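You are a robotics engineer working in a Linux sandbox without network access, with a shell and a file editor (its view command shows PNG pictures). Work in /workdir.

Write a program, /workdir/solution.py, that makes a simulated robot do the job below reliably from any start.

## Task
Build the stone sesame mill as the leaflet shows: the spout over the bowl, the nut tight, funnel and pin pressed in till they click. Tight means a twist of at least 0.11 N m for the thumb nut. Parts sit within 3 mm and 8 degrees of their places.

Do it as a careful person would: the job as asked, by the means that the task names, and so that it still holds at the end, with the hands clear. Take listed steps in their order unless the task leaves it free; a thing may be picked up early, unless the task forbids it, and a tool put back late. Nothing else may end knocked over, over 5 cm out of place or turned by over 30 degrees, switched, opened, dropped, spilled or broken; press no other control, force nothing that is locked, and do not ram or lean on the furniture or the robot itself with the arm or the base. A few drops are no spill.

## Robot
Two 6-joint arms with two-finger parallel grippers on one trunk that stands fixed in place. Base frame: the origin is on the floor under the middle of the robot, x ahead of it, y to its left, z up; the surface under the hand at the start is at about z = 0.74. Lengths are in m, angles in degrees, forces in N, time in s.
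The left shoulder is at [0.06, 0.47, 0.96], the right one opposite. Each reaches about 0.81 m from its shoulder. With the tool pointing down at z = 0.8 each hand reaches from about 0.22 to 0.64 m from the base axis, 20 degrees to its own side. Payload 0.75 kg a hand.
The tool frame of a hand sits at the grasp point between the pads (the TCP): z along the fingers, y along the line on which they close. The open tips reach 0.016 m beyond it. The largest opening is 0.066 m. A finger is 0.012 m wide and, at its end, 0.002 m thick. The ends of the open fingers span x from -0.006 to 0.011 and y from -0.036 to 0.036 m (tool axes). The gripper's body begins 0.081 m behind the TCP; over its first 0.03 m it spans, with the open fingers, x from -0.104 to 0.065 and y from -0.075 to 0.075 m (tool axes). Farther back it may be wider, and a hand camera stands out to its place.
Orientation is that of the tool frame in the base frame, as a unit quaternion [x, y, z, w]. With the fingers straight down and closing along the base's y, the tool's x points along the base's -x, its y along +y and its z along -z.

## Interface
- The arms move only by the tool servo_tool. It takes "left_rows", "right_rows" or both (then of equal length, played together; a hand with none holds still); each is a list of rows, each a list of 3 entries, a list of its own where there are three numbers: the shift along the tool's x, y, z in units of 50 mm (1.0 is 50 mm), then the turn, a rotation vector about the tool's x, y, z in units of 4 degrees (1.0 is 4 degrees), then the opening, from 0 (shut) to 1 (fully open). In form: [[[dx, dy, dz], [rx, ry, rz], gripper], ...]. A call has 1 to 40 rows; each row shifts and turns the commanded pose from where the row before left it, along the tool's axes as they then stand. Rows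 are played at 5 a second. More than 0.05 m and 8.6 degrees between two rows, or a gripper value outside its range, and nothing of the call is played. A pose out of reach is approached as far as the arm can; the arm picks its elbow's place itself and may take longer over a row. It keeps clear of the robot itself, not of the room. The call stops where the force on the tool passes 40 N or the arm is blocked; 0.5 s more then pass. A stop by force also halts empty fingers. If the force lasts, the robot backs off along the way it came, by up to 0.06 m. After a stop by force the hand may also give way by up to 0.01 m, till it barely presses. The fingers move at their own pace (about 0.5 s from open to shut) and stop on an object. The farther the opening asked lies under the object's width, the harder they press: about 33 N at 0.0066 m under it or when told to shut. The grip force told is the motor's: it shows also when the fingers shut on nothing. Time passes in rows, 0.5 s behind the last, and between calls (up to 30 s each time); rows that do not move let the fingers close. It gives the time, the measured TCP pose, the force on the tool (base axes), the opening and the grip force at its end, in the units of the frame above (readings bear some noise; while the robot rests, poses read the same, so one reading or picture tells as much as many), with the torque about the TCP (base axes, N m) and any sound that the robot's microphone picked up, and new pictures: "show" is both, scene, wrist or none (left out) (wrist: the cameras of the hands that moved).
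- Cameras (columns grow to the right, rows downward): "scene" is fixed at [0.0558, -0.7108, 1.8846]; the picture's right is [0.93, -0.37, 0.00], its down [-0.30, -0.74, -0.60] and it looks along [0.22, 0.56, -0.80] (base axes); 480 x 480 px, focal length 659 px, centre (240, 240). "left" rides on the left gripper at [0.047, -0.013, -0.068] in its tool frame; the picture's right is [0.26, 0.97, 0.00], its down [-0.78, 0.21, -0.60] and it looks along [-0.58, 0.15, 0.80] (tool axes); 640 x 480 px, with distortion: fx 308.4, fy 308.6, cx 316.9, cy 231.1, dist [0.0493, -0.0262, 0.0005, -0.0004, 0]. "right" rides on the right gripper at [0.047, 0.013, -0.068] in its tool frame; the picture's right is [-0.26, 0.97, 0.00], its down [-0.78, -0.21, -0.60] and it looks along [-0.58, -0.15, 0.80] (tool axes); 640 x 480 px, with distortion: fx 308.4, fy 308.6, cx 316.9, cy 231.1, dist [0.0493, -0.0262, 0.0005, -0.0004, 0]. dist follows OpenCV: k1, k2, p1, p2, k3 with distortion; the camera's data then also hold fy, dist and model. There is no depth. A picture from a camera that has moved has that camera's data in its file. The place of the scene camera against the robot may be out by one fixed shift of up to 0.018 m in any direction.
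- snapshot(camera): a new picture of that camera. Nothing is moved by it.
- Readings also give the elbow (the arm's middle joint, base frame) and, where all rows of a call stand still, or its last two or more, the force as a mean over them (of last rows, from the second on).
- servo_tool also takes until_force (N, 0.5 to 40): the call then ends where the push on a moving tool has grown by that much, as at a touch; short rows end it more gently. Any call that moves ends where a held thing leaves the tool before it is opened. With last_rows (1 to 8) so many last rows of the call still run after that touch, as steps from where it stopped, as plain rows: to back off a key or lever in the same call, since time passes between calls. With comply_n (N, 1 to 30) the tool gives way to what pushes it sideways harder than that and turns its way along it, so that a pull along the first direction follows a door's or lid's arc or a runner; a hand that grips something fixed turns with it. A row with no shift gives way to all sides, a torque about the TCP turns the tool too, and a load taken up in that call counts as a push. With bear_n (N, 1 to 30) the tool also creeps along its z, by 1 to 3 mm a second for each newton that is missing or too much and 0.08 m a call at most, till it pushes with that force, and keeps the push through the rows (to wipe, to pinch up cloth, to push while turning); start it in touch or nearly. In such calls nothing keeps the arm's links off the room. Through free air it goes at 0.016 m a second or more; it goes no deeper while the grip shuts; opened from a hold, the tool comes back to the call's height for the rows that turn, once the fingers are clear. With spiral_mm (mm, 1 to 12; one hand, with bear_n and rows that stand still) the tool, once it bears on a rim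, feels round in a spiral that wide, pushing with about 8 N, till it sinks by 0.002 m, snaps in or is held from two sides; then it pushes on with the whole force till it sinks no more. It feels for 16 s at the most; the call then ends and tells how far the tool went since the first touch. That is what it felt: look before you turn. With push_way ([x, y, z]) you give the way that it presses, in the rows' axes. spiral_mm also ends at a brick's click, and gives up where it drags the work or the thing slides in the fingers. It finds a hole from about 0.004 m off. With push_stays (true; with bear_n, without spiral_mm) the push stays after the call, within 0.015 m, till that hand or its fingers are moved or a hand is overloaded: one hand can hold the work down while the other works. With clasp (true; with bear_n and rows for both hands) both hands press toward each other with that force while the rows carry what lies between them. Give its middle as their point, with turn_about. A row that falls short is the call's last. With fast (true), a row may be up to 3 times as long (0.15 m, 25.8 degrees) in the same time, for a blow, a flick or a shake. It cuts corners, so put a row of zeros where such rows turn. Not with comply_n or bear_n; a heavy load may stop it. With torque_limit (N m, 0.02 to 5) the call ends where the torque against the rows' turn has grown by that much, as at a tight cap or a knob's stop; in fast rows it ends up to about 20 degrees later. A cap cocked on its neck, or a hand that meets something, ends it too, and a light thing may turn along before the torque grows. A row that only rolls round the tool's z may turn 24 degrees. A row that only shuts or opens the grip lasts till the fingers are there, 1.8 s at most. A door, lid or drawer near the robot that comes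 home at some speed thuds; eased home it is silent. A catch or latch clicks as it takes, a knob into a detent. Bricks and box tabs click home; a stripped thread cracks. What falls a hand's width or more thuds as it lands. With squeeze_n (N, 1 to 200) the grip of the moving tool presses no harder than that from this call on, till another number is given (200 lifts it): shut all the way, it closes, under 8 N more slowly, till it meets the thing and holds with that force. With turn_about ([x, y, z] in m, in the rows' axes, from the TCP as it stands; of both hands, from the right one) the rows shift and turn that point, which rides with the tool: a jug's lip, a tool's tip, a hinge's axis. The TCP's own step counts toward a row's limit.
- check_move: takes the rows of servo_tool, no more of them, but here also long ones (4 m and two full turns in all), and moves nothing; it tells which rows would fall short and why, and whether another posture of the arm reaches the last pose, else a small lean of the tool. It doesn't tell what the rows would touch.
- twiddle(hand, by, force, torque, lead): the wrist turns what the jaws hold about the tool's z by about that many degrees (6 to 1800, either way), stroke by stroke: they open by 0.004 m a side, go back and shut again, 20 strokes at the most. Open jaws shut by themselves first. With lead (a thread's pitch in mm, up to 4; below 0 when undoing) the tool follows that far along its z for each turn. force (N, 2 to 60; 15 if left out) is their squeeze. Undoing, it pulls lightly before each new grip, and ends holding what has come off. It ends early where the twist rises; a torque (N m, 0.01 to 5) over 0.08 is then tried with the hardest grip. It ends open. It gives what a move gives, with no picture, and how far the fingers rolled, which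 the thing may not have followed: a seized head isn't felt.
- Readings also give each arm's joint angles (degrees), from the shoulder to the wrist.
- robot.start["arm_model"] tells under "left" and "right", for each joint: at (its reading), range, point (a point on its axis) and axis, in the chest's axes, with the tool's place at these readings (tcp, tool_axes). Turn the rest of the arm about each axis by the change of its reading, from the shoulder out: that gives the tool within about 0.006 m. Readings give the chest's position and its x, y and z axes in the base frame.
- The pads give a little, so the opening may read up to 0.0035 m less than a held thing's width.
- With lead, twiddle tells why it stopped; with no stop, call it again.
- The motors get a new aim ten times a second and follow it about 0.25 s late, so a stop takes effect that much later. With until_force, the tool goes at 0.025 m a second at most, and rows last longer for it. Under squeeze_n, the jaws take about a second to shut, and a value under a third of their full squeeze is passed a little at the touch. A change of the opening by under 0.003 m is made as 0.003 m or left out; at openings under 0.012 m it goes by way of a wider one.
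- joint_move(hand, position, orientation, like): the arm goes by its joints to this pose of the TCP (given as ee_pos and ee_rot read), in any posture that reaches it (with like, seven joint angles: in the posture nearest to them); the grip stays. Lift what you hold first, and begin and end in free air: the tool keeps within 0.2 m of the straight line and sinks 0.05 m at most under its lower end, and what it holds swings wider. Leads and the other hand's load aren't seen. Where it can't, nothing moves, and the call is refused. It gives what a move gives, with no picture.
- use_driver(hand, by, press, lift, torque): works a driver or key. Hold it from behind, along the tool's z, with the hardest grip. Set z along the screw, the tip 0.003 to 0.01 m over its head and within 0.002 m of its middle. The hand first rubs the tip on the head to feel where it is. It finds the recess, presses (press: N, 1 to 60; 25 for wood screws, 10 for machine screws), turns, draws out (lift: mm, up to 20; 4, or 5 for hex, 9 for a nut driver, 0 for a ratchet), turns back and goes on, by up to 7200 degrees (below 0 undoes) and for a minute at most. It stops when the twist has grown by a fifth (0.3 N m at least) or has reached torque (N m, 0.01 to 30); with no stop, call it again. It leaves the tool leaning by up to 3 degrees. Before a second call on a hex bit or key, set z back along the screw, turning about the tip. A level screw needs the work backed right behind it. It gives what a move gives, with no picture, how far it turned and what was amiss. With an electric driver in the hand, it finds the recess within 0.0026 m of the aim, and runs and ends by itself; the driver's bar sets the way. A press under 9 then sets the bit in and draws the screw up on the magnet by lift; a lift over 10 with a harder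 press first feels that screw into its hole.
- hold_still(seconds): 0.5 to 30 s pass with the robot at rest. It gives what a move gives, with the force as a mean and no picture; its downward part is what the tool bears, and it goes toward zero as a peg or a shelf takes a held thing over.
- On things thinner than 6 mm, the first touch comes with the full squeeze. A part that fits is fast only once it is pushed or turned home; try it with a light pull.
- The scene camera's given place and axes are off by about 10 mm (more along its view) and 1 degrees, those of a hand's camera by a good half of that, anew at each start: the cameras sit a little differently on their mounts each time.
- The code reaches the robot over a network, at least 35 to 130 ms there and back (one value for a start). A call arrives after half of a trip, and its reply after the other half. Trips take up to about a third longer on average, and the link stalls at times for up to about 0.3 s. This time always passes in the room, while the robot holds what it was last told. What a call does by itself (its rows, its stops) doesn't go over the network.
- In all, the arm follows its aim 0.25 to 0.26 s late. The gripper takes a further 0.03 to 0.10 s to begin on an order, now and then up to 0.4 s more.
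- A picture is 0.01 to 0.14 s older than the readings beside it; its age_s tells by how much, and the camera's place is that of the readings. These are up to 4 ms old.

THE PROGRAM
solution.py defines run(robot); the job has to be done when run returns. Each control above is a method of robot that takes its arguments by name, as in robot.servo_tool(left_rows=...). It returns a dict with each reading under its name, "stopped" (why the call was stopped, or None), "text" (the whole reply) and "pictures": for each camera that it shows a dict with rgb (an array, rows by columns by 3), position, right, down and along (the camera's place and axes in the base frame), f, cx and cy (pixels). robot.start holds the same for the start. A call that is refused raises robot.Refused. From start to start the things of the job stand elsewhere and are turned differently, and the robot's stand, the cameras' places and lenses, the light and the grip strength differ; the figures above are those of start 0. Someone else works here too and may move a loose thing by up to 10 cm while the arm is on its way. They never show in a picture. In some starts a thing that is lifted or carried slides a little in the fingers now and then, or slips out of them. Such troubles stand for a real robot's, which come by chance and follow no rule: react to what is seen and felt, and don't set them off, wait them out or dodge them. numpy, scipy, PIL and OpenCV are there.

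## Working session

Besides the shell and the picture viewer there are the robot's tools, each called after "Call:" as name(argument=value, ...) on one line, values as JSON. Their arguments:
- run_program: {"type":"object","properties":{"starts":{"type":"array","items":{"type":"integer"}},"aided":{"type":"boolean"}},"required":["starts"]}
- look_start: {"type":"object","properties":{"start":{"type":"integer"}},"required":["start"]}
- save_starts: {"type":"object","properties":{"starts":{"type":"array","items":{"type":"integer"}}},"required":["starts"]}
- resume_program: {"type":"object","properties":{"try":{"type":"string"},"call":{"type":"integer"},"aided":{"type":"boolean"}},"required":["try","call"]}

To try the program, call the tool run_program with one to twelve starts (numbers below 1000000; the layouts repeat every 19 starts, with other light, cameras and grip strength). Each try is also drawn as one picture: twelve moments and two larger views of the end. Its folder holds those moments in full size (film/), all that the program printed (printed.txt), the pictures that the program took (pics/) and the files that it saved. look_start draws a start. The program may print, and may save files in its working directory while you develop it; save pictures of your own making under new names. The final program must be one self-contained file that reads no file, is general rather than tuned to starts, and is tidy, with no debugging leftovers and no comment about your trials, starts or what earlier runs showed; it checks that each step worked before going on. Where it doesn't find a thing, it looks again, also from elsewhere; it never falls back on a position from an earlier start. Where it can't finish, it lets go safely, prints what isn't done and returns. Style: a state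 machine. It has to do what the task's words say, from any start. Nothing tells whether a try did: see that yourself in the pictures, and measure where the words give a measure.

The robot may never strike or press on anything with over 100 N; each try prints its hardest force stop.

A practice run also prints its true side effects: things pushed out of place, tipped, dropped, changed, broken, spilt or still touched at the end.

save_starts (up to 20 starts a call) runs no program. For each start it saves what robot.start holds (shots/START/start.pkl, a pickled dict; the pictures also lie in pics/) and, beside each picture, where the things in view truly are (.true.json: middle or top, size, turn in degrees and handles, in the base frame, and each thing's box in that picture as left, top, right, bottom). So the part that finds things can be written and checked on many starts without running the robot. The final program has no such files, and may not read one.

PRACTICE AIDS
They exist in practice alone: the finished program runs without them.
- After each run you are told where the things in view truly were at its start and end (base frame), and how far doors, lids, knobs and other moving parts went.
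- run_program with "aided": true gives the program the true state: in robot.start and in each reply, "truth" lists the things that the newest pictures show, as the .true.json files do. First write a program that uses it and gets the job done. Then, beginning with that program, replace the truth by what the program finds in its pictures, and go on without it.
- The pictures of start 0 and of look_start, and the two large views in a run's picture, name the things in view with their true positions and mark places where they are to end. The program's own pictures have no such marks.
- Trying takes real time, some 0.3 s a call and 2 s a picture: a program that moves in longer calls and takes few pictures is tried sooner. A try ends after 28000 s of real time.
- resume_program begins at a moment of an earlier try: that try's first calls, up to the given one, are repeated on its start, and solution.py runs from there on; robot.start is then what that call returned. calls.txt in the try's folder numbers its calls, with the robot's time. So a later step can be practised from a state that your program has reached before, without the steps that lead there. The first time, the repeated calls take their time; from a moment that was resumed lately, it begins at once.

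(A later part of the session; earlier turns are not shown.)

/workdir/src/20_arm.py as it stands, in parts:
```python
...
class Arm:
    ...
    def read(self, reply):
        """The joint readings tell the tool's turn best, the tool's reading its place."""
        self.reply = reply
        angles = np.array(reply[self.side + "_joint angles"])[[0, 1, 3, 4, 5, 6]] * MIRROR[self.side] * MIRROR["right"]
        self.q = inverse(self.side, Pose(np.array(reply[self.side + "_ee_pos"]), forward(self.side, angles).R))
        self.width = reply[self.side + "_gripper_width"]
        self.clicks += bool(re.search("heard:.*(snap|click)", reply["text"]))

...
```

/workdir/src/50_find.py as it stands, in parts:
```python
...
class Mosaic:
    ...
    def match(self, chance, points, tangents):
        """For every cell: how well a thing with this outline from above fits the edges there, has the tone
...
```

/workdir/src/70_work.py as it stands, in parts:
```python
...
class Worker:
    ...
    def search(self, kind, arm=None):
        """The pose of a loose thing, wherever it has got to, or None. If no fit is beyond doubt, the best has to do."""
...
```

```bash
cd /workdir; grep -v "find " runs/036_start101/log.txt | cut -c1-250 | sed -n '/LOCATE furrowed/,$p' | head -120
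```

```text
LOCATE furrowed stone n 220 t 503
   inspect furrowed stone left sup 0.38 moved [0.1 0.4 0. ] tilt 6 yaw 6.1  hover 1.4 [0.6294 0.4392 0.7679] [0.629, 0.439, 0.763] -84.0
PLAN furrowed stone n 224 t 511
   move 5.2 left True lean 40 [-1.5  1.8 45.2]
AIM furrowed stone n 224 t 512
   refit base sup 0.42 n 106 moved [0.1 0.2 0.2] [-0.  -0.1  0.2]
PICK furrowed stone n 228 t 519
   refit base sup 0.39 n 101 moved [-2.2 -1.2  0.7] [-0.  -0.  -0.2]
   refit furrowed stone sup 0.09 n 138 moved [ 1.8  2.6 -0. ] [-0.   0.1 -0. ]
TROUBLE the furrowed stone isn't where it was
RECOVER furrowed stone n 232 t 525
CHOOSE furrowed stone n 232 t 525
LOCATE furrowed stone n 232 t 525
   inspect furrowed stone left sup 0.11 moved [24.2 13.4 -0.8] tilt 7 yaw 86.5  hover 0.1 [0.6536 0.4526 0.7672] [0.709, 0.47, 0.758] -101.0
   seek furrowed stone [([0.71, 0.47, 0.763], 0.225, 0.32, 0.153), ([0.746, 0.47, 0.754], 0.095, 0.15, 0.046)]
   inspect furrowed stone left sup 0.28 moved [-0.3  0.2  0.2] tilt 0 yaw -11.0  hover 1.9 [0.7093 0.4706 0.7631] [0.709, 0.47, 0.758] -101.0
PLAN furrowed stone n 248 t 552
   move 5.2 left True lean 40 [-1.8 -1.5 45.2]
AIM furrowed stone n 248 t 553
   refit base sup 0.39 n 105 moved [-0.   0.   0.1] [-0.1  0.   0. ]
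PICK furrowed stone n 252 t 561
   refit base sup 0.36 n 101 moved [-2.  -1.1  0. ] [-0.  -0.1 -0.3]
   refit furrowed stone sup 0.50 n 144 moved [-0.4  0.   0.5] [ 0.3 -0.1 -0.1]
   refit furrowed stone sup 0.37 n 407 moved [-0.1  0.1  0.3] [ 0.3 -0.1 -0.2]
      down 14 lag [ 0.8 -0.9  1.5] dq [ 0.03 -0.01 -0.41 -0.98  0.22  0.86] F [2.7, -0.6, 3.7] M [-0.01, 0.23, 0.22] w 40.9 n 257
      down 0 lag [1.3 0.3 0.7] dq [-0.01  0.14 -0.3   0.31  0.03 -0.28] F [-3.6, 1.4, 3.6] M [0.0, 0.17, 0.25] w 40.9 n 258
   refit furrowed stone sup 0.37 n 536 moved [-0.1  0.3  0.2] [ 0.3 -0.  -0. ]
      shut lag [1.3 0.4 0.5] dq [ 0.11  0.19 -0.55 -0.72  0.16  0.71] F [-13.1, 2.6, 4.3] M [-0.05, -0.17, -0.16] w 31.5 n 260
   call 261 servo_tool ['stopped in row 6 (left hand): the force on the tool passed its limit at 40 N (the readings are from after the stop); the commanded pose is now the measured one']
TROUBLE the left arm was stopped: stopped in row 6 (left hand): the force on the tool passed its limit at 40 N (the readings are from after the stop); the commanded pose is now the measured one
RECOVER furrowed stone n 261 t 573
CARRY furrowed stone n 262 t 575
      over lag [ -8.    0.5 -33.5] dq [-0.04  2.97 -0.02 -0.21  0.18  0.14] F [11.6, -1.8, -18.2] M [0.06, 0.07, 0.05] w 31.5 n 264
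   in hand sup 0.55/0.53 [28.5  0.1 35.8] moved [-2.  -0.2  1.3] [ 0.3 -4.3 -0.2] wide [-2.  -0.1  1.4] [ 0.3 -4.4 -0.1] w 31.5 n 127 127
LOWER furrowed stone n 265 t 579
      h 8.9 stuck 1 lag [ 3.1 -0.6 13.8] dq [-0.04 -1.36  0.33  0.31 -0.22 -0.42] F [-19.4, 3.2, -0.8] M [0.01, -0.25, -0.19] w 31.5 n 266
      h 8.9 stuck 2 lag [ 3.2 -0.5 13.8] dq [-0.03 -1.38  0.41  0.43 -0.35 -0.56] F [-14.6, 1.8, -0.5] M [0.05, -0.09, -0.11] w 31.5 n 267
      h 8.7 stuck 3 lag [ 3.3 -0.5 13.7] dq [-0.05 -1.26  0.12  0.22 -0.03 -0.32] F [-13.9, 1.9, -0.6] M [0.03, -0.07, -0.05] w 31.5 n 268
RELEASE furrowed stone n 268 t 584
      eased lag [-2.2 -1.  -3.1] dq [-0.03  0.12  0.1  -0.73  0.32  0.49] F [1.1, -0.7, -5.6] M [0.03, -0.25, -0.15] w 31.5 n 269
CHOOSE furrowed stone n 271 t 588
LOCATE furrowed stone n 271 t 588
   inspect furrowed stone left sup 0.31 moved [-2.7 -1.6 -8.7] tilt 0 yaw -11.5  hover 1.8 [0.7066 0.469  0.7632] [0.706, 0.468, 0.758] -102.0
PLAN furrowed stone n 275 t 596
   move 5.4 left True lean 40 [-1.8 -1.5 45.2]
AIM furrowed stone n 275 t 597
   refit base sup 0.44 n 106 moved [-0.2  0.  -0. ] [-0.   0.  -0.1]
PICK furrowed stone n 279 t 606
   refit base sup 0.41 n 100 moved [-2.  -1.4  0.2] [-0.  -0.1 -0.3]
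   refit furrowed stone sup 0.47 n 139 moved [-0.2  0.4  0.1] [0.2 0.  0.1]
   refit furrowed stone sup 0.37 n 396 moved [-0.2  0.2  0.2] [ 0.2  0.  -0. ]
      down 14 lag [-1.1 -0.6 -1.3] dq [-0.02  0.01  0.09 -0.49  0.11  0.47] F [-8.1, 1.6, 4.5] M [0.09, -0.02, -0.06] w 41.6 n 284
      down 0 lag [ 0.1 -0.5  0.6] dq [-0.04  0.01 -0.24 -0.45  0.3   0.69] F [-13.2, 2.2, 3.9] M [0.01, 0.19, 0.24] w 41.6 n 285
   refit furrowed stone sup 0.40 n 531 moved [-0.1  0.3  0.1] [ 0.2 -0.   0.1]
      shut lag [ 0.6 -0.1  0.8] dq [-0.02  0.06 -0.31 -0.25  0.26  0.54] F [-14.7, 2.7, 4.4] M [0.01, -0.16, -0.27] w 31.5 n 287
   call 288 servo_tool ['stopped in row 5 (left hand): the force on the tool passed its limit at 40 N (the readings are from after the stop); the commanded pose is now the measured one']
TROUBLE the left arm was stopped: stopped in row 5 (left hand): the force on the tool passed its limit at 40 N (the readings are from after the stop); the commanded pose is now the measured one
RECOVER furrowed stone n 288 t 618
CARRY furrowed stone n 289 t 620
      over lag [ -9.4   1.2 -37.4] dq [ 0.08  3.18  0.32 -0.28 -0.21  0.58] F [13.2, -1.6, -20.6] M [0.04, 0.09, 0.05] w 31.5 n 291
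   in hand sup 0.56/0.55 [27.5 -0.1 36.7] moved [-1.  -0.1  1. ] [ 0.3 -3.4  0.2] wide [-1.1 -0.   1.1] [ 0.2 -3.4  0. ] w 31.5 n 127 127
LOWER furrowed stone n 292 t 623
      h 12.5 stuck 1 lag [ 4.5 -1.2 17.5] dq [-0.09 -1.59  0.15  0.37 -0.16 -0.42] F [-18.6, 2.8, 0.0] M [0.12, 0.04, -0.07] w 31.5 n 293
      h 12.5 stuck 2 lag [ 4.7 -1.2 17.5] dq [-0.09 -1.58  0.18  0.49 -0.27 -0.56] F [-17.9, 1.6, -0.4] M [0.14, 0.0, -0.04] w 31.5 n 294
      h 12.6 stuck 3 lag [ 4.8 -1.2 17.6] dq [-0.09 -1.57  0.14  0.46 -0.25 -0.53] F [-15.8, 1.3, -0.2] M [0.09, 0.01, -0.04] w 31.5 n 295
RELEASE furrowed stone n 295 t 627
      eased lag [-2.  -0.6 -3.3] dq [-0.09  0.21  0.05 -0.24  0.36 -0.15] F [-1.4, -0.6, -6.8] M [0.0, -0.22, -0.18] w 31.5 n 296
CHOOSE furrowed stone n 298 t 630
LOCATE furrowed stone n 298 t 630
   inspect furrowed stone left sup 0.36 moved [ -4.5  -2.5 -12.4] tilt 1 yaw -11.2  hover 2.0 [0.7021 0.4665 0.7634] [0.702, 0.466, 0.758] -100.0
PLAN furrowed stone n 302 t 637
   move 5.5 left True lean 40 [-1.8 -1.5 45.2]
AIM furrowed stone n 302 t 637
   refit base sup 0.41 n 103 moved [ 0.2 -0.1 -0.1] [0.  0.  0.1]
PICK furrowed stone n 306 t 645
   refit base sup 0.40 n 101 moved [-2.3 -0.9  0.3] [ 0.  -0.1 -0.4]
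   refit furrowed stone sup 0.50 n 141 moved [-0.2 -0.2 -0.1] [-0.   0.2  0.2]
   refit furrowed stone sup 0.41 n 394 moved [-0.  -0.  -0.1] [-0.   0.1  0.3]
      down 14 lag [-0.2 -0.4  1.6] dq [ 0.03 -0.28  0.19 -0.4  -0.13  0.42] F [-11.5, 1.4, 4.7] M [0.01, 0.25, 0.24] w 41.6 n 311
      down 0 lag [-0.1 -0.5  0.2] dq [ 0.   -0.09  0.11 -0.16 -0.14  0.26] F [-12.8, 1.7, 5.2] M [0.03, 0.21, 0.18] w 41.6 n 312
   refit furrowed stone sup 0.40 n 526 moved [-0.   0.1 -0.3] [0.  0.1 0.4]
      shut lag [ 0.4 -0.3  0.3] dq [-0.06  0.03 -0.06  0.24  0.04 -0.37] F [-13.9, 2.3, 4.5] M [-0.33, -0.13, -0.17] w 31.5 n 314
   call 315 servo_tool ['stopped in row 7 (left hand): the force on the tool passed its limit at 40 N (the readings are from after the stop); the commanded pose is now the measured one']
TROUBLE the left arm was stopped: stopped in row 7 (left hand): the force on the tool passed its limit at 40 N (the readings are from after the stop); the commanded pose is now the measured one
RECOVER furrowed stone n 315 t 657
CARRY furrowed stone n 316 t 659
      over lag [ -7.5   0.3 -32.4] dq [-0.02  2.86  0.15 -0.04 -0.18  0.06] F [31.5, -4.9, -19.6] M [-0.01, 0.18, 0.25] w 31.5 n 318
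   in hand sup 0.52/0.52 [26.9  0.1 36.6] moved [-1.1 -0.3  1. ] [ 0.5 -3.  -0.3] wide [-1.2 -0.3  1. ] [ 0.4 -3.2 -0.3] w 31.5 n 124 126
LOWER furrowed stone n 319 t 662
      h 7.0 stuck 0 lag [ 1.4 -0.2 12. ] dq [-0.02 -1.36  0.5   0.1   0.   -0.17] F [-16.7, 2.3, 0.6] M [-0.07, 0.11, 0.14] w 31.3 n 320
      h 7.0 stuck 1 lag [ 1.6 -0.2 12. ] dq [-0.03 -1.32  0.45  0.2   0.02 -0.16] F [-16.3, 1.6, 0.5] M [-0.05, 0.12, 0.12] w 31.3 n 321
      h 7.1 stuck 2 lag [ 1.8 -0.2 12.1] dq [-0.03 -1.32  0.48  0.31 -0.07 -0.3 ] F [-15.1, 1.5, 0.6] M [-0.05, 0.07, 0.12] w 31.3 n 322
      h 7.1 stuck 3 lag [ 1.9 -0.2 12.1] dq [-0.03 -1.3   0.44  0.29 -0.06 -0.28] F [-14.0, 1.9, 0.3] M [-0.1, 0.1, 0.15] w 31.3 n 323
RELEASE furrowed stone n 323 t 667
      eased lag [-1.5 -0.4 -1.4] dq [ 0.02 -0.09  0.34 -0.34 -0.1   0.08] F [4.0, -1.5, -4.8] M [0.03, -0.14, -0.15] w 31.3 n 324
CHOOSE furrowed stone n 326 t 669
LOCATE furrowed stone n 326 t 670
   inspect furrowed stone left sup 0.35 moved [-1.7 -0.4 -7.3] tilt 1 yaw -8.7  hover 2.0 [0.7003 0.4661 0.7633] [0.7, 0.465, 0.758] -98.0
PLAN furrowed stone n 330 t 678
   move 5.5 left True lean 35 [-1.  -1.2 45.5]
AIM furrowed stone n 330 t 678
   refit base sup 0.39 n 102 moved [ 0.1 -0.   0.1] [ 0. -0.  0.]
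PICK furrowed stone n 334 t 687
   refit base sup 0.41 n 100 moved [-1.4 -0.9 -0.2] [-0.  -0.  -0.3]
   refit furrowed stone sup 0.46 n 144 moved [-0.3  0.1  0. ] [0.  0.2 0.1]
   refit furrowed stone sup 0.39 n 401 moved [-0.2  0.1  0. ] [-0.   0.1  0.1]
      down 14 lag [-2.   0.7 -2.8] dq [-0.    0.07  0.36  0.14  0.07 -0.26] F [-2.9, -1.0, 3.6] M [0.01, 0.23, 0.2] w 40.9 n 339
      down 0 lag [-2.6  0.8 -2.5] dq [-0.02  0.19 -0.08 -0.21  0.77  0.21] F [-16.6, 2.5, 6.1] M [-0.03, 0.26, 0.19] w 40.9 n 340
      down 14 lag [ 2.4 -1.2  3.4] dq [-0.01 -0.26 -0.03 -0.02 -0.54 -0.07] F [3.9, -0.5, 4.1] M [-0.01, 0.22, 0.22] w 40.9 n 342
      down 0 lag [-1.5  0.8 -0.6] dq [ 0.02 -0.14  0.39  0.16  0.05  0.03] F [-5.9, 0.6, 5.0] M [0.0, 0.23, 0.21] w 40.9 n 343
   refit furrowed stone sup 0.39 n 544 moved [-0.1  0.1 -0.1] [-0.   0.1  0.2]
      shut lag [-0.7  0.1 -0.9] dq [-0.04 -0.02  0.27  0.27 -0.12 -0.12] F [-1.6, -1.5, 5.1] M [0.1, 0.4, 0.27] w 31.5 n 345
   call 346 servo_tool ['stopped in row 7 (left hand): the force on the tool passed its limit at 40 N (the readings are from after the stop); the commanded pose is now the measured one']
TROUBLE the left arm was stopped: stopped in row 7 (left hand): the force on the tool passed its limit at 40 N (the readings are from after the stop); the commanded pose is now the measured one
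RECOVER furrowed stone n 346 t 703
CARRY furrowed stone n 347 t 705
   call 349 servo_tool ['stopped in row 5 (left hand): the force on the tool passed its limit at 40 N (the readings are from after the stop); the commanded pose is now the measured one']
TROUBLE the left arm was stopped: stopped in row 5 (left hand): the force on the tool passed its limit at 40 N (the readings are from after the stop); the commanded pose is now the measured one
RECOVER furrowed stone n 349 t 708
CARRY furrowed stone n 350 t 710
```

View /workdir/runs/036_start101/film.png

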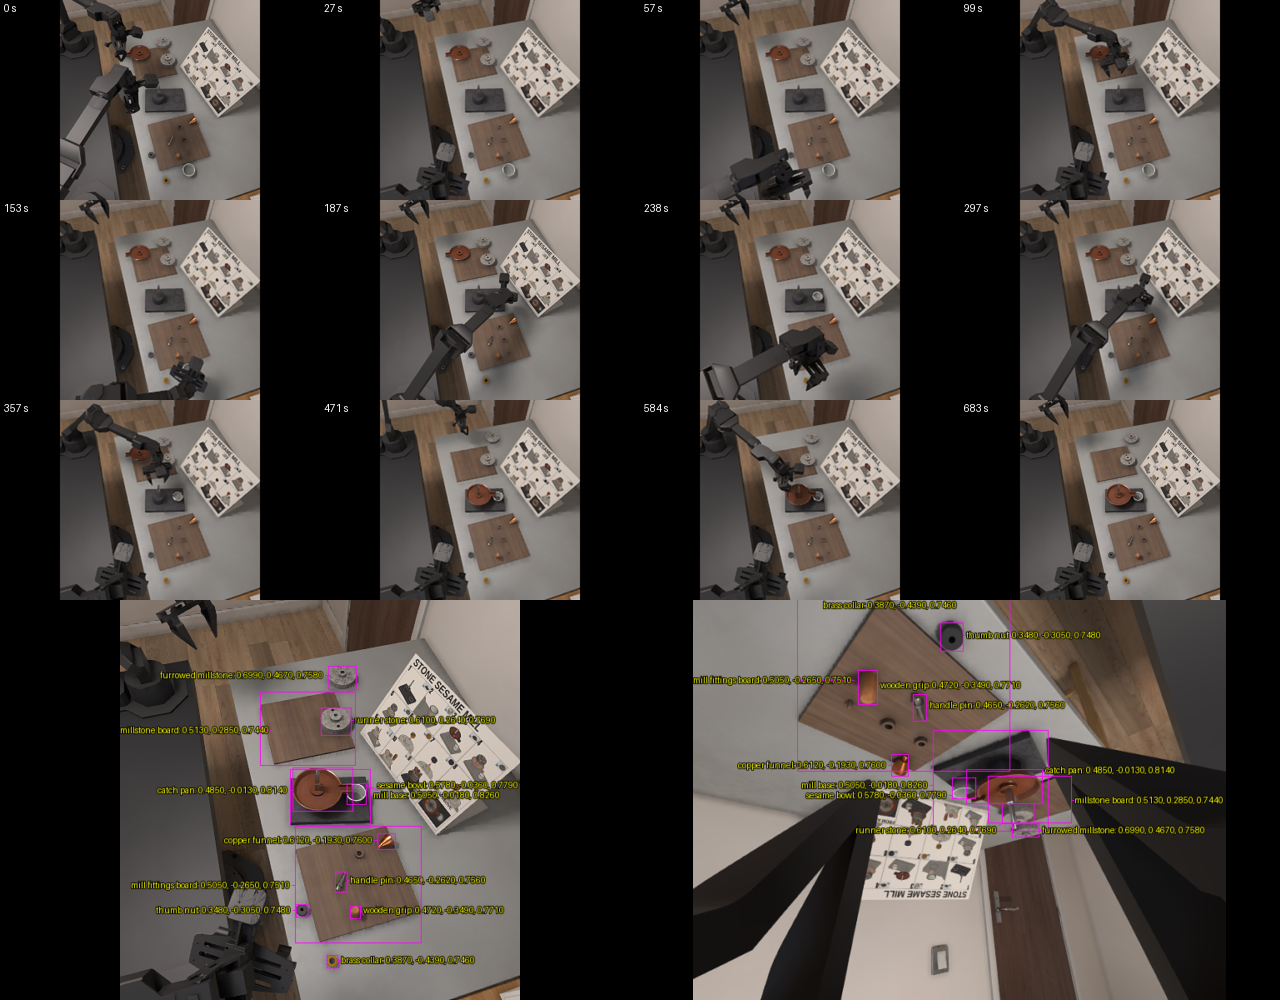

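```bash
cd /workdir; cat > w/s6.py <<'E'
import sys,glob,re
for run in sys.argv[1:]:
    for d in sorted(glob.glob('runs/%s_start*'%run)):
        L=open(d+'/log.txt').read().split('\n'); cur=None; mv='';ih='';pr='';aim=''
        for i,l in enumerate(L):
            if re.match('^[A-Z_]+ ',l) and not l.startswith('TROUBLE'): cur=l
            if cur and ' bowl ' in cur:
                if l.startswith('   move'): mv=l[8:]
                if 'in hand' in l: ih=re.search(r'\] moved (\[.*?\]) (\[.*?\])',l).group(0)[8:]
                if 'probe' in l: pr=re.search(r'h \S+ lag \[.*?\]',l).group(0)
                if 'TRUTH base' in l and cur.startswith('VERIFY'):
                    print(d[5:].replace('start',''),mv,'|',pr,'|',re.search(r'refit bowl sup \S+ n \d+ moved (.*)',L[i-1]).group(1),'|',re.search(r'\] (\S+) 0 ',l).group(1),re.search(r'bowl (\[.*?\])',l).group(1),l[-6:], 'BAD' if 'TROUBLE' in L[i+1] else '')
E
python w/s6.py 034 035 036
```

```text
034_69 5.9 right True lean 20 [-0.3  1.4 36.8] | h -1.0 lag [-0.4 -0.5  2. ] | [-1.  -1.1 -0.6] [ 0.4 -0.3  0. ] | -89.0 [110.  -1.  39.] tilt 0 
034_70 5.9 right True lean 28 [ 0.8  0.  36.9] | h -0.9 lag [ 0.6 -0.7  2.1] | [ 0.2 -0.1 -0.5] [ 0.1 -0.2 -0. ] | -86.0 [110.  -1.  39.] tilt 0 
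034_71 5.9 right True lean 20 [ 0.5  1.4 36.8] | h -1.4 lag [-0.2 -1.6  1.6] | [-0.6 -1.3 -0.2] [ 0.  -0.1 -0. ] | -168.0 [111.   1.  39.] tilt 0 
034_72 6.0 right True lean 0 [ 3.  0. 36.] | h -1.0 lag [-0.6  0.4  2. ] | [-0.9  0.7 -0.2] [ 0.5 -0.1  0. ] | -89.0 [109.  -1.  39.] tilt 0 
034_73 5.9 right True lean 20 [ 0.7  1.3 36.8] | h -1.3 lag [-0.6 -0.3  1.7] | [-1.4  0.3 -0.5] [ 0.2 -0.1 -0. ] | -91.0 [109.  -2.  39.] tilt 0 
034_74 5.9 right True lean 28 [-0.7  0.3 36.9] | h -0.7 lag [-0.2  0.2  2.3] | [-0.2  0.4 -0.8] [ 0.1 -0.5  0. ] | 169.0 [110.   0.  39.] tilt 0 
034_75 6.0 right True lean 10 [ 0.4  2.2 36.5] | h -1.3 lag [ 0.3 -1.   1.7] | [-0.2 -0.3 -0.5] [ 0.  -0.1 -0. ] | -85.0 [110.  -1.  39.] tilt 0 
034_76 5.9 right True lean 20 [ 1.1  0.9 36.8] | h -0.7 lag [0.3 0.5 2.3] | [-0.   0.8 -1.1] [ 0.2 -0.4 -0. ] | 173.0 [111.  -1.  39.] tilt 0 
034_77 6.0 right True lean 10 [-1.1 -2.  36.5] | h -0.5 lag [-0.6 -0.5  2.5] | [-0.6 -0.1 -0.3] [ 0.1 -0.1 -0. ] | -96.0 [111.  -1.  39.] tilt 0 
034_78 5.6 right True lean 40 [-0.   0.3 37. ] | h -0.5 lag [-0.3  0.8  2.5] | [ 0.   0.9 -0.4] [-0.  -0.1 -0. ] | -94.0 [109.   0.  39.] tilt 0 
034_79 6.0 right True lean 0 [ 0.5  3.  36. ] | h -0.3 lag [ 0.9 -1.5  2.7] | [ 1.4 -1.  -0.5] [ 0.1 -0.2 -0. ] | -89.0 [111.   2.  39.] tilt 0 
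034_81 5.9 right True lean 35 [ 0.2  0.  37. ] | h 0.3 lag [0.5 0.  3.3] | [ 0.8 -0.6 -0.5] [ 0.2 -0.3  0. ] | -113.0 [109.   1.  39.] tilt 0 
035_72 6.0 right True lean 0 [ 3.  0. 36.] | h -1.5 lag [-1.1  0.6  1.5] | [-1.1  0.4 -0.2] [ 0.5 -0.3  0. ] | -89.0 [109.  -1.  39.] tilt 0 
035_76 5.9 right True lean 20 [ 0.9  1.1 36.8] | h -1.2 lag [ 0.4 -0.6  1.8] | [-0.4  0.2 -1.1] [ 0.7 -0.3 -0. ] | 173.0 [111.   0.  39.] tilt 0 
035_82 5.7 right True lean 40 [ 0.3  0.1 37. ] | h 0.2 lag [1.3 0.7 3.2] | [-1.2 -1.7  1.2] [-2.4  2.5 -0. ] | -14.0 [109.  -1.  40.] tilt 4 BAD
035_82 5.6 right True lean 45 [-0.7 -0.1 36.9] | h 1.4 lag [1.5 1.5 4.4] | [ 0.6 -0.8  0.4] [ 0.4 -0.2 -0. ] | -14.0 [111.  -2.  39.] tilt 0 
035_83 5.9 right True lean 20 [ 1.5  0.  36.8] | h -1.6 lag [ 0.6 -1.1  1.5] | [-0.4 -1.3 -0.4] [-0.1  0.   0. ] | -92.0 [111.  -0.  39.] tilt 0 
035_84 6.0 right True lean 10 [ 2.3  0.  36.5] | h -1.0 lag [-0.3  0.3  2. ] | [-1.5  0.2 -0.1] [ 0.3 -0.1  0. ] | 167.0 [110.  -0.  39.] tilt 0 
035_85 6.0 right True lean 10 [ 2.3  0.  36.5] | h -0.4 lag [-0.7 -0.3  2.6] | [-0.7 -0.2 -0.4] [ 0.3 -0.1 -0. ] | -83.0 [110.  -1.  39.] tilt 0 
035_86 6.0 left True lean 0 [-3.  -0.5 36. ] | h -0.6 lag [1.1 0.2 2.4] | [ 0.6  0.4 -0.4] [-0.2 -0.3  0. ] | 175.0 [109.  -1.  39.] tilt 0 
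035_87 6.0 right True lean 0 [ 2.6  1.5 36. ] | h -1.2 lag [0.4 0.7 1.8] | [-0.9  0.4 -0.3] [ 0.2 -0.2 -0. ] | -164.0 [110.  -1.  39.] tilt 0 
035_88 5.9 right True lean 20 [-1.4  0.5 36.8] | h -1.4 lag [-0.8  0.2  1.6] | [-0.4 -0.7 -0.2] [-0.1 -0.  -0. ] | -89.0 [110.  -0.  39.] tilt 0 
035_89 5.9 right True lean 28 [ 0.3  0.7 36.9] | h -1.1 lag [-0.5 -1.3  1.9] | [-0.4 -0.8 -0.2] [ 0.1 -0.1 -0. ] | -86.0 [111.  -1.  39.] tilt 0 
035_90 5.9 right True lean 20 [ 1.4  0.5 36.8] | h -1.8 lag [ 0.1 -1.5  1.2] | [ 0.2 -1.5 -0.2] [ 0.3 -0.3  0. ] | -168.0 [111.   1.  39.] tilt 0 
035_91 6.0 right True lean 0 [ 3.  0. 36.] | h -0.9 lag [-0.5 -1.2  2.1] | [-0.3 -0.5 -0.6] [ 0.2 -0.1  0. ] | -89.0 [110.  -0.  39.] tilt 0 
036_100 5.8 right True lean 35 [ 0.2  0.  37. ] | h -0.3 lag [ 0.5 -0.7  2.7] | [-0.4 -0.9 -0.7] [ 0.5 -0.3  0. ] | -113.0 [110.   0.  39.] tilt 0 
036_101 5.7 right True lean 40 [ 0.2  0.1 37. ] | h -0.5 lag [-0.   0.6  2.5] | [-3.2 -0.2  1.2] [-1.6  4.7  0. ] | -14.0 [108.  -2.  41.] tilt 5 BAD
036_101 5.6 right True lean 55 [-1.  -1.2 36.8] | h 0.4 lag [0.4 0.8 3.4] | [ 1.2  1.5 -0.8] [ 0.  -0.3 -0. ] | -14.0 [110.   0.  39.] tilt 0 
036_102 5.9 right True lean 20 [ 1.3  0.7 36.8] | h -0.7 lag [ 0.2 -1.4  2.3] | [-0.4 -1.3 -0.5] [ 0.1 -0.1 -0. ] | -92.0 [112.  -0.  39.] tilt 0 
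036_103 6.0 right True lean 0 [ 3.  0. 36.] | h -1.5 lag [-2.3  0.5  1.5] | [3.7 0.8 1. ] [ 0.2 -5.1  0. ] | 167.0 [108.  -1.  41.] tilt 5 BAD
036_103 6.1 right True lean 10 [-1.7  1.5 36.5] | h 0.0 lag [-0.1  1.1  3.1] | [ 2.9 -1.6  1.3] [-0.5 -4.3 -0. ] | 167.0 [109.   1.  41.] tilt 4 BAD
036_103 6.4 right True lean 0 [ 3.  -0.5 36. ] | h 1.7 lag [0.9 1.5 4.7] | [4.9 4.3 2. ] [ 3.4 -4.9 -0. ] | 167.0 [107.  -3.  41.] tilt 6 BAD
036_103 6.5 right True lean 0 [-2.8  1.  36. ] | h -1.0 lag [-1.2  0.3  2. ] | [ 5.4 -0.1  1.1] [-0.7 -5.9  0.1] | 167.0 [107.   0.  41.] tilt 6 BAD
036_103 6.7 right True lean 0 [ 3.  -0.5 36. ] | h 1.0 lag [-0.2  0.3  4. ] | [1.6 1.9 1.3] [ 3.1 -3.1  0. ] | 167.0 [110.  -1.  41.] tilt 4 BAD
036_103 6.9 right True lean 0 [ 2.3 -1.9 36. ] | h -0.9 lag [-0.3 -1.   2.1] | [ 0.4  0.3 -0.4] [ 0.2 -0.2  0. ] | 167.0 [110.  -1.  39.] tilt 0 
036_92 5.9 right True lean 20 [ 1.5  0.  36.8] | h -1.4 lag [ 1.5 -0.6  1.6] | [ 0.8 -0.8 -0.2] [0.1 0.1 0. ] | -91.0 [110.   0.  39.] tilt 0 
036_93 5.9 right True lean 28 [-0.5  0.6 36.9] | h -0.5 lag [-0.9 -0.7  2.5] | [-0.1 -2.4  0.6] [-3.5 -1.7  0. ] | 169.0 [110.   2.  41.] tilt 4 BAD
036_93 6.2 left True lean 0 [-3.  0. 36.] | h -0.8 lag [-1.7  0.9  2.2] | [-1.5  0.6 -0. ] [-0.1 -0.1  0. ] | 169.0 [110.   0.  39.] tilt 0 
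036_94 6.0 right True lean 10 [ 0.   2.3 36.5] | h -0.9 lag [ 0.3 -0.9  2.1] | [-0.2 -0.2 -0.1] [ 0.4 -0.1  0. ] | -85.0 [110.  -1.  39.] tilt 0 
036_95 5.9 right True lean 20 [ 0.5  1.4 36.8] | h -0.4 lag [-0.4  0.7  2.6] | [-0.2  0.5 -0.9] [ 0.4 -0.6 -0. ] | 173.0 [111.   0.  39.] tilt 0 
036_96 6.0 right True lean 10 [ 2.3  0.  36.5] | h -0.6 lag [0.3 0.3 2.4] | [-0.3  0.6 -0.3] [ 0.  0. -0.] | -96.0 [110.  -1.  39.] tilt 0 
036_97 5.5 right True lean 40 [ 0.3  0.1 37. ] | h 0.8 lag [ 0.6 -1.   3.8] | [-2.9 -0.5  1.5] [0.5 3.8 0. ] | -94.0 [111.  -2.  41.] tilt 4 BAD
036_97 6.0 right True lean 28 [ 0.7  0.3 36.9] | h -0.5 lag [ 0.  -0.9  2.5] | [-0.4 -0.9 -0. ] [ 0.1 -0.   0. ] | -94.0 [111.  -1.  39.] tilt 0 
036_98 6.0 right True lean 0 [-2.8 -1.  36. ] | h -0.8 lag [-0.1 -0.2  2.2] | [ 0.8  0.2 -0.3] [ 0.2 -0.   0. ] | -89.0 [110.   1.  39.] tilt 0 
036_99 5.8 right True lean 35 [-0.1 -0.1 37. ] | h -0.4 lag [0.  1.4 2.6] | [-2.8  0.1  1.3] [0.9 3.3 0. ] | -98.0 [111.  -2.  41.] tilt 4 BAD
```

```bash
cd /workdir; cat src/60_plan.py
```

```text
# ---------------------------------------------------------------- planning grasps and views

HEADINGS = np.arange(0, 360, 10)
PAD_MIDDLE = 3 * MM
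FINGERTIP = np.array([[x, 0, FINGER[0, 0]] for x in FINGER[0, 1:3]]) * MM
SIGHT = unit([-0.42, 0.0, 0.91])


def box_points(x0, x1, half_width, z0, z1):
    axes = [np.linspace(a, b, int(abs(b - a) / 14) + 2) for a, b in ((x0, x1), (-half_width, half_width), (z0, z1))]
    x, y, z = (grid.ravel() for grid in np.meshgrid(*axes))
    return np.c_[x, y, z][(x == x0) | (x == x1) | (np.abs(y) == half_width) | (z == z0)]


# The gripper's rail, its camera, the bracket opposite the camera and the wrist.
BODY = np.vstack([box_points(-20, 20, 76, -70, -97), box_points(20, 67, 28, -66, -90), box_points(-110, -30, 27, -93, -120)]
                 + [ring(45, z, count=10) for z in (-130, -170, -210)]) * MM


def hand_cloud(width):
    """Points on the fingers and the gripper's body, each with the room that it needs."""
    corners = finger_corners(width, np.array([16.5, 13, 9, 4, -1, -7, -13, -20, -28, -36, -44, -53, -62]))
    corners[..., 1] = np.clip(corners[..., 1], -width / 2 - 0.033, width / 2 + 0.033)
    fingers = np.concatenate([corners, (corners + corners[:, :, [1, 3, 0, 2]]) / 2], 2).reshape(-1, 3)
    return np.vstack([np.c_[fingers, 1 * MM + 0.06 * (16.5 * MM - fingers[:, 2])], np.c_[BODY, np.full(len(BODY), 7 * MM)]])


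@dataclass(frozen=True)
class Hold:
    """How a part is held: with the fingers closing across its axis on a band of this width.

    `spots` pair a height on its axis with the tool z that meets it, in mm, the best first;
    `leans` are the angles between axis and fingers; `squeeze` and `weight` are in N. Where the band is `shallow`,
    leaning fingers meet the axis with their leading corners. To press, the hand goes down by `plunge` from there.
    """
    width: float
    spots: tuple
    leans: tuple
    squeeze: float
    weight: float = 0.0
    shallow: bool = False
    plunge: float = 0.0
    leeway: float = 0.011

    @property
    def opening(self):
        return min(self.width + self.leeway, FULL_OPENING)

    def style(self, height, depth, lean):
        """The tool poses of one style at all headings. On a shallow band the fingers end at the same height however they lean."""
        pad, axes = np.array([PAD_MIDDLE, 0, depth * MM]), leaning(HEADINGS, lean)
        if self.shallow:
            pad[0] += np.clip(0.12 * lean, -5.5, 5.5) * MM
            height += (depth - FINGER[0, 0]) - ((FINGERTIP - pad) @ axes[0, 2]).min() / MM
        return Pose(height * MM * UP - axes @ pad, axes)

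    @cached_property
    def grasps(self):
        """Tool poses in the part's frame, by style and heading."""
        styles = [self.style(height, depth, lean) for height, depth in self.spots for lean in self.leans]
        return Pose(np.concatenate([style.p for style in styles]), np.concatenate([style.R for style in styles]))

    @cached_property
    def drawbacks(self):
        """What speaks against each style."""
        return np.array([0.1 * rank + (0.004 + 0.001 * self.weight) * abs(lean) + 0.1 * (lean < 0)
                         for rank in range(len(self.spots)) for lean in self.leans])


STEEP = (0, 10, 20, 28, 35, 40, 45, 50, 55, 60, -15, -28)
FLAT = STEEP + (66, 73, -36, -41, -48, -56)
ANY = FLAT + (85, 100, 115, -70, -90, -110)
HOLDS = {
    bowl: Hold(0.058, ((32, 4), (32, 8)), STEEP, 20, 0.6),
    pan: Hold(0.0396, ((8.8, 14),), STEEP, 200, 2.5, shallow=True),
    bed: Hold(0.0302, ((30.3, 13),), STEEP, 200, 5.0, shallow=True),
    runner: Hold(0.040, ((36, 12),), STEEP, 200, 6.0, shallow=True),
    collar: Hold(0.026, ((8, 13), (9.5, 13)), STEEP, 20),
    nut: Hold(0.0295, ((10, 11), (12, 13)), STEEP, 20),
    funnel: Hold(0.0334, ((38, 9), (38, 12.5), (41, 12.5)), ANY, 20),
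    pin: Hold(0.010, ((30, 12.5), (34, 14.5), (44, 13.5), (24, 13.5), (6, 13)), ANY, 200),
    grip: Hold(0.0222, ((33, 8), (36, 12)), FLAT, 20),
}
# Friction doesn't bear the push: the open fingers wedge in the funnel's mouth, and slide onto the pin's flange.
PRESSES = {funnel: Hold(0.004, ((51.5, 11),), STEEP, 0, shallow=True, plunge=9 * MM),
           pin: Hold(0.010, ((21.6, 14.5), (24.6, 14.5)), STEEP, 200, shallow=True, plunge=3 * MM, leeway=0.02)}


@dataclass
class Move:
    """One carrying of a part. `grasp` is the tool in the part's frame; `taken` and `held` are the part in the
    tool's frame, as the fingers shut on it and as it was last seen."""
    worth: float
    arm: Arm
    grasp: Pose
    goal: Pose
    to_seat: bool = True
    taken: Pose = None
    held: Pose = None


def squared(kind, pose):
    """A round part's pose, turned about its own axis so that its y is level."""
    if kind.period:
        return pose
    return Pose(pose.p, about_z(bearing(pose.axis)) @ about_y(angle_between(pose.axis, UP)))


def spins(kind):
    """The turns about its axis with which a part may be put down. The runner can be turned once it is on."""
    return np.arange(0, 360, 10 if kind is runner else kind.period or 10)


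def eased(count):
    """Shares from 0 to 1 in so many steps, short ones at both ends."""
    return (1 - np.cos(np.linspace(0, np.pi, count + 1))) / 2


class Planner:
    """Chooses grasps, views and routes. `whim` blurs its ranking, so that what has failed is tried another way."""

    def __init__(self, arms, scene):
        self.arms, self.scene = arms, scene
        self.whim, self.random = 0.0, np.random.default_rng(0)

    def rise(self, kind, pose):
        """How far a part has to be lifted from a pose to be free of all beneath it."""
        points, rest = pose.place(kind.shape.points), self.scene.supposing(kind, None)
        blocked = [lift for lift in np.arange(0.03, 0.16, 0.004) if rest.gaps(points + lift * UP).min() < 0.014]
        return max(blocked, default=0.03) + 0.004

    def merits(self, kind, pose, grasps, hold):
        """How well each arm can take or leave a part at a pose with each grasp; below 0 where it can't.

        A stretched elbow mistakes its own friction for force, the more so under load.
        """
        rise, hover = self.rise(kind, pose), self.scene.hover(kind, pose)
        pose = pose.moved(-hover * UP) if abs(hover) < 4 * MM else pose
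        tools, reach = pose @ grasps, []
        for arm in self.arms:
            low, high = arm.joints_for(tools), arm.joints_for(tools.moved(rise * UP))
            ease = np.minimum(np.minimum(joint_margin(low), joint_margin(high)) / 15,
                              (np.minimum(low, high)[:, 2] - JOINT_LOW[2]) / (25 + 5 * hold.weight))
            reach.append(np.where(np.abs(low - high).max(1) < 50, np.minimum(ease, 1), -1))
        reach = np.array(reach)
        room = np.where(reach.max(0) > 0, 2.5 * MM, -1.0)
        there, gone, wide = self.scene.supposing(kind, pose), self.scene.supposing(kind, None), hand_cloud(hold.opening)
        for scene, cloud, lift in ((there, wide[:16], 0.0), (there, wide[::7], 0.0), (there, wide, 0.0), (there, wide, 0.01),
                                   (there, wide, 0.025), (gone, hand_cloud(hold.width if hold.squeeze else hold.opening), -hold.plunge)):
            chosen = np.flatnonzero(room > 0)
            if len(chosen):
                room[chosen] = np.minimum(room[chosen], scene.clearance(tools[chosen].moved(lift * UP), cloud))
        merits = 1 + np.sqrt(np.abs(room) / (2.5 * MM)) + np.sqrt(np.abs(reach)) + self.whim * self.random.random(reach.shape)
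        return np.where((room > 0) & (reach > 0), merits, -9)

    def options(self, kind, pose, holds=HOLDS):
        """The merits of a part's usual grasps, by arm, style and heading."""
        return self.merits(kind, pose, holds[kind].grasps, holds[kind]).reshape(2, -1, len(HEADINGS))

    def pair(self, kind, start, taking, goal, leaving):
        """The best move from a start to a goal, given the options at both ends. A heavy part that tips on its way may swivel."""
        hold = HOLDS[kind]
        ends = (np.arange(len(HEADINGS))[:, None] + spins(kind) // 10) % len(HEADINGS)
        worth = taking[..., None] + leaving[..., ends] - hold.drawbacks[:, None, None]
        worth -= 0.002 * np.abs(wrapped(spins(kind), kind.period or 10))
        for arm, worths in zip(self.arms, worth) if hold.weight else ():
            first, last = (arm.joints_for(pose @ hold.grasps).reshape(-1, len(HEADINGS), 6) for pose in (start, goal))
            halfway = arm.tool_at(((first[:, :, None] + last[:, ends]) / 2).reshape(-1, 6))
            level = (halfway.R[:, 2] * hold.grasps.R[:, 2].repeat(len(spins(kind)), 0)).sum(1)
            worths -= 0.006 * hold.weight * np.maximum(np.degrees(np.arccos(level.clip(-1, 1))) - 6, 0).reshape(worths.shape)
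        arm, style, heading, k = np.unravel_index(worth.argmax(), worth.shape)
        return Move(worth.max(), self.arms[arm], hold.grasps[style * len(HEADINGS) + heading], goal @ upright([0, 0, 0], spins(kind)[k]))

    def stopovers(self, kind, arms):
        """Poses in which a part can be put down for a while, within reach of these arms."""
        for x, y, _ in self.scene.free_spots(kind, arms):
            for heading in range(0, kind.period or (360 if kind.tilts[0] else 1), 60):
                pose = resting(kind, about_z(heading) @ about_y(kind.tilts[0]), x, y)
                pose = pose.moved(-self.scene.hover(kind, pose) * UP)
                if self.scene.supposing(kind, None).gaps(pose.moved(0.01 * UP).place(kind.shape.points)).min() > 7 * MM:
                    yield pose

    def move(self, kind, seat, later=None):
        """The next move of a part: to its seat, or else to a stopover from which that can be done,
        now or, if a `later` planner is given, in that one's scene."""
        start = self.scene.poses[kind]
        taking, leaving = self.options(kind, start), (later or self).options(kind, seat)
        best = self.pair(kind, start, taking - 9 * bool(later), seat, leaving)
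        arms = [self.arms[options.max((1, 2)).argmax()] for options in (taking, leaving)]
        for stopover in self.stopovers(kind, arms) if taking.max() > 0 and leaving.max() > 0 else ():
            if best.worth > (3.6 if best.to_seat else 4.2):
                break
            there = self.options(kind, stopover)
            first = self.pair(kind, start, taking, stopover, there)
            second = self.pair(kind, stopover, later.options(kind, stopover) if later else there, seat, leaving)
            best = max(best, replace(first, worth=min(first.worth, second.worth - 0.8), to_seat=False), key=lambda move: move.worth)
        return best if best.worth > 0 else None

    def leaving(self, kind, arm, held, place):
        """The best tool pose for leaving a part at a place, as it lies in the hand, or None."""
        turns = spins(kind)
        grasps = Pose(np.zeros((len(turns), 3)), about_z(turns)) @ held.inverse()
        merits = self.merits(kind, place, grasps, HOLDS[kind])[self.arms.index(arm)] - 0.004 * np.abs(wrapped(turns))
        return place @ grasps[merits.argmax()] if merits.max() > 0 else None

    def pressing(self, kind):
        """The arm and the grasp that yield least in pressing a part home."""
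        pose, hold, choices = self.scene.poses[kind], PRESSES[kind], []
        for arm, merits in zip(self.arms, self.options(kind, pose, PRESSES) - hold.drawbacks[:, None]):
            for k in np.flatnonzero(merits > 0):
                q = arm.joints_for(pose @ hold.grasps[k])
                choices.append((merits.flat[k] - np.sum((arm.give(q, push=20) / 5) ** 2) - 0.02 * max(55 - q[2], 0), arm, hold.grasps[k]))
        if not choices:
            raise Trouble(f"no hand can press the {kind.name}")
        return max(choices, key=lambda choice: choice[0])[1:]

    def stroke(self, kind):
        """The arm and the run of tool poses, in the part's frame, that turn it farthest clockwise; or None."""
        pose, grasps, count = self.scene.poses[kind], HOLDS[kind].grasps, len(HEADINGS)
        runs = []
        for arm, options in zip(self.arms, self.options(kind, pose)):
            postures = arm.joints_for(pose @ grasps)
            for style, first in np.argwhere(options > 2.2):
                run = style * count + (first - np.arange(13)) % count
                good = (options.ravel()[run] > 2.2) & (np.abs(np.diff(postures[run], axis=0, prepend=postures[run[:1]])).max(1) < 25)
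                run = run[:np.argmin(np.r_[good, False])]
                runs.append((len(run) + 6 * (options.ravel()[run].min() - HOLDS[kind].drawbacks[style]), arm, grasps[run]))
        return max(runs, key=lambda run: run[0])[1:] if runs else None

    def vantages(self, arm, target, distance, wishes):
        """For each wished heading (from the arm's own) and lean, the nearest free tool pose that shows the target."""
        headings, leans, scales = (grid.ravel() for grid in np.meshgrid(np.arange(-90, 91, 10), np.arange(-25, 56, 5), [1, 1.25, 1.6]))
        axes = leaning(bearing(target - SHOULDER[arm.side]) + headings, leans)
        tools = Pose(target - (axes @ (CAMERA_PLACE[arm.side] + distance * scales[:, None] * SIGHT)[..., None])[..., 0], axes)
        postures = arm.joints_for(tools)
        free = np.flatnonzero((joint_margin(postures) > 3) & (postures[:, 2] > 30))
        free = free[self.scene.clearance(tools[free], hand_cloud(FULL_OPENING)) > 0.018]
        chosen = [free[np.argmin(np.hypot(headings[free] - heading, leans[free] - lean) + 50 * scales[free])]
                  for heading, lean in wishes if len(free)]
        return [tools[k] for k in dict.fromkeys(chosen)]

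    def route(self, arm, end, cloud, scene, pace=1.0):
        """Postures that ease from the present one to another, arching over whatever stands between."""
        shares, routes = eased(int(1.5 * len(arm.between(arm.goal, end))) + 4)[:, None], []
        for height in (0, 2, 4, 7, 10, 14, 19, 25):
            postures = arm.goal + shares * (end - arm.goal) + np.sqrt(np.abs(np.sin(np.pi * shares))) * [0, -height, 0, 0, 0, 0]
            tools = arm.tool_at(postures)
            room = scene.clearance(tools, cloud)
            gone = [np.linalg.norm(tools.p - tools.p[k], axis=1) for k in (0, -1)]
            spare = (room - np.minimum(0.02, np.minimum(room[0] + 0.1 * gone[0], room[-1] + 0.1 * gone[1]))).min()
            routes.append((spare - 0.15 * MM * height, postures, tools))
            if spare > -2 * MM:
                break
        _, postures, tools = max(routes, key=lambda route: route[0])
        turns = turn_of(tools.R[:-1].swapaxes(1, 2) @ tools.R[1:])
        rows = np.maximum(np.linalg.norm(np.diff(tools.p, axis=0), axis=1) / 0.048, np.linalg.norm(turns, axis=1) / 8.3)
        way = np.r_[0, np.cumsum(rows)]
        marks = way[-1] * eased(int(1.4 * way[-1] / pace) + 3)[1:]
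        return np.transpose([np.interp(marks, way, angles) for angles in postures.T])
```

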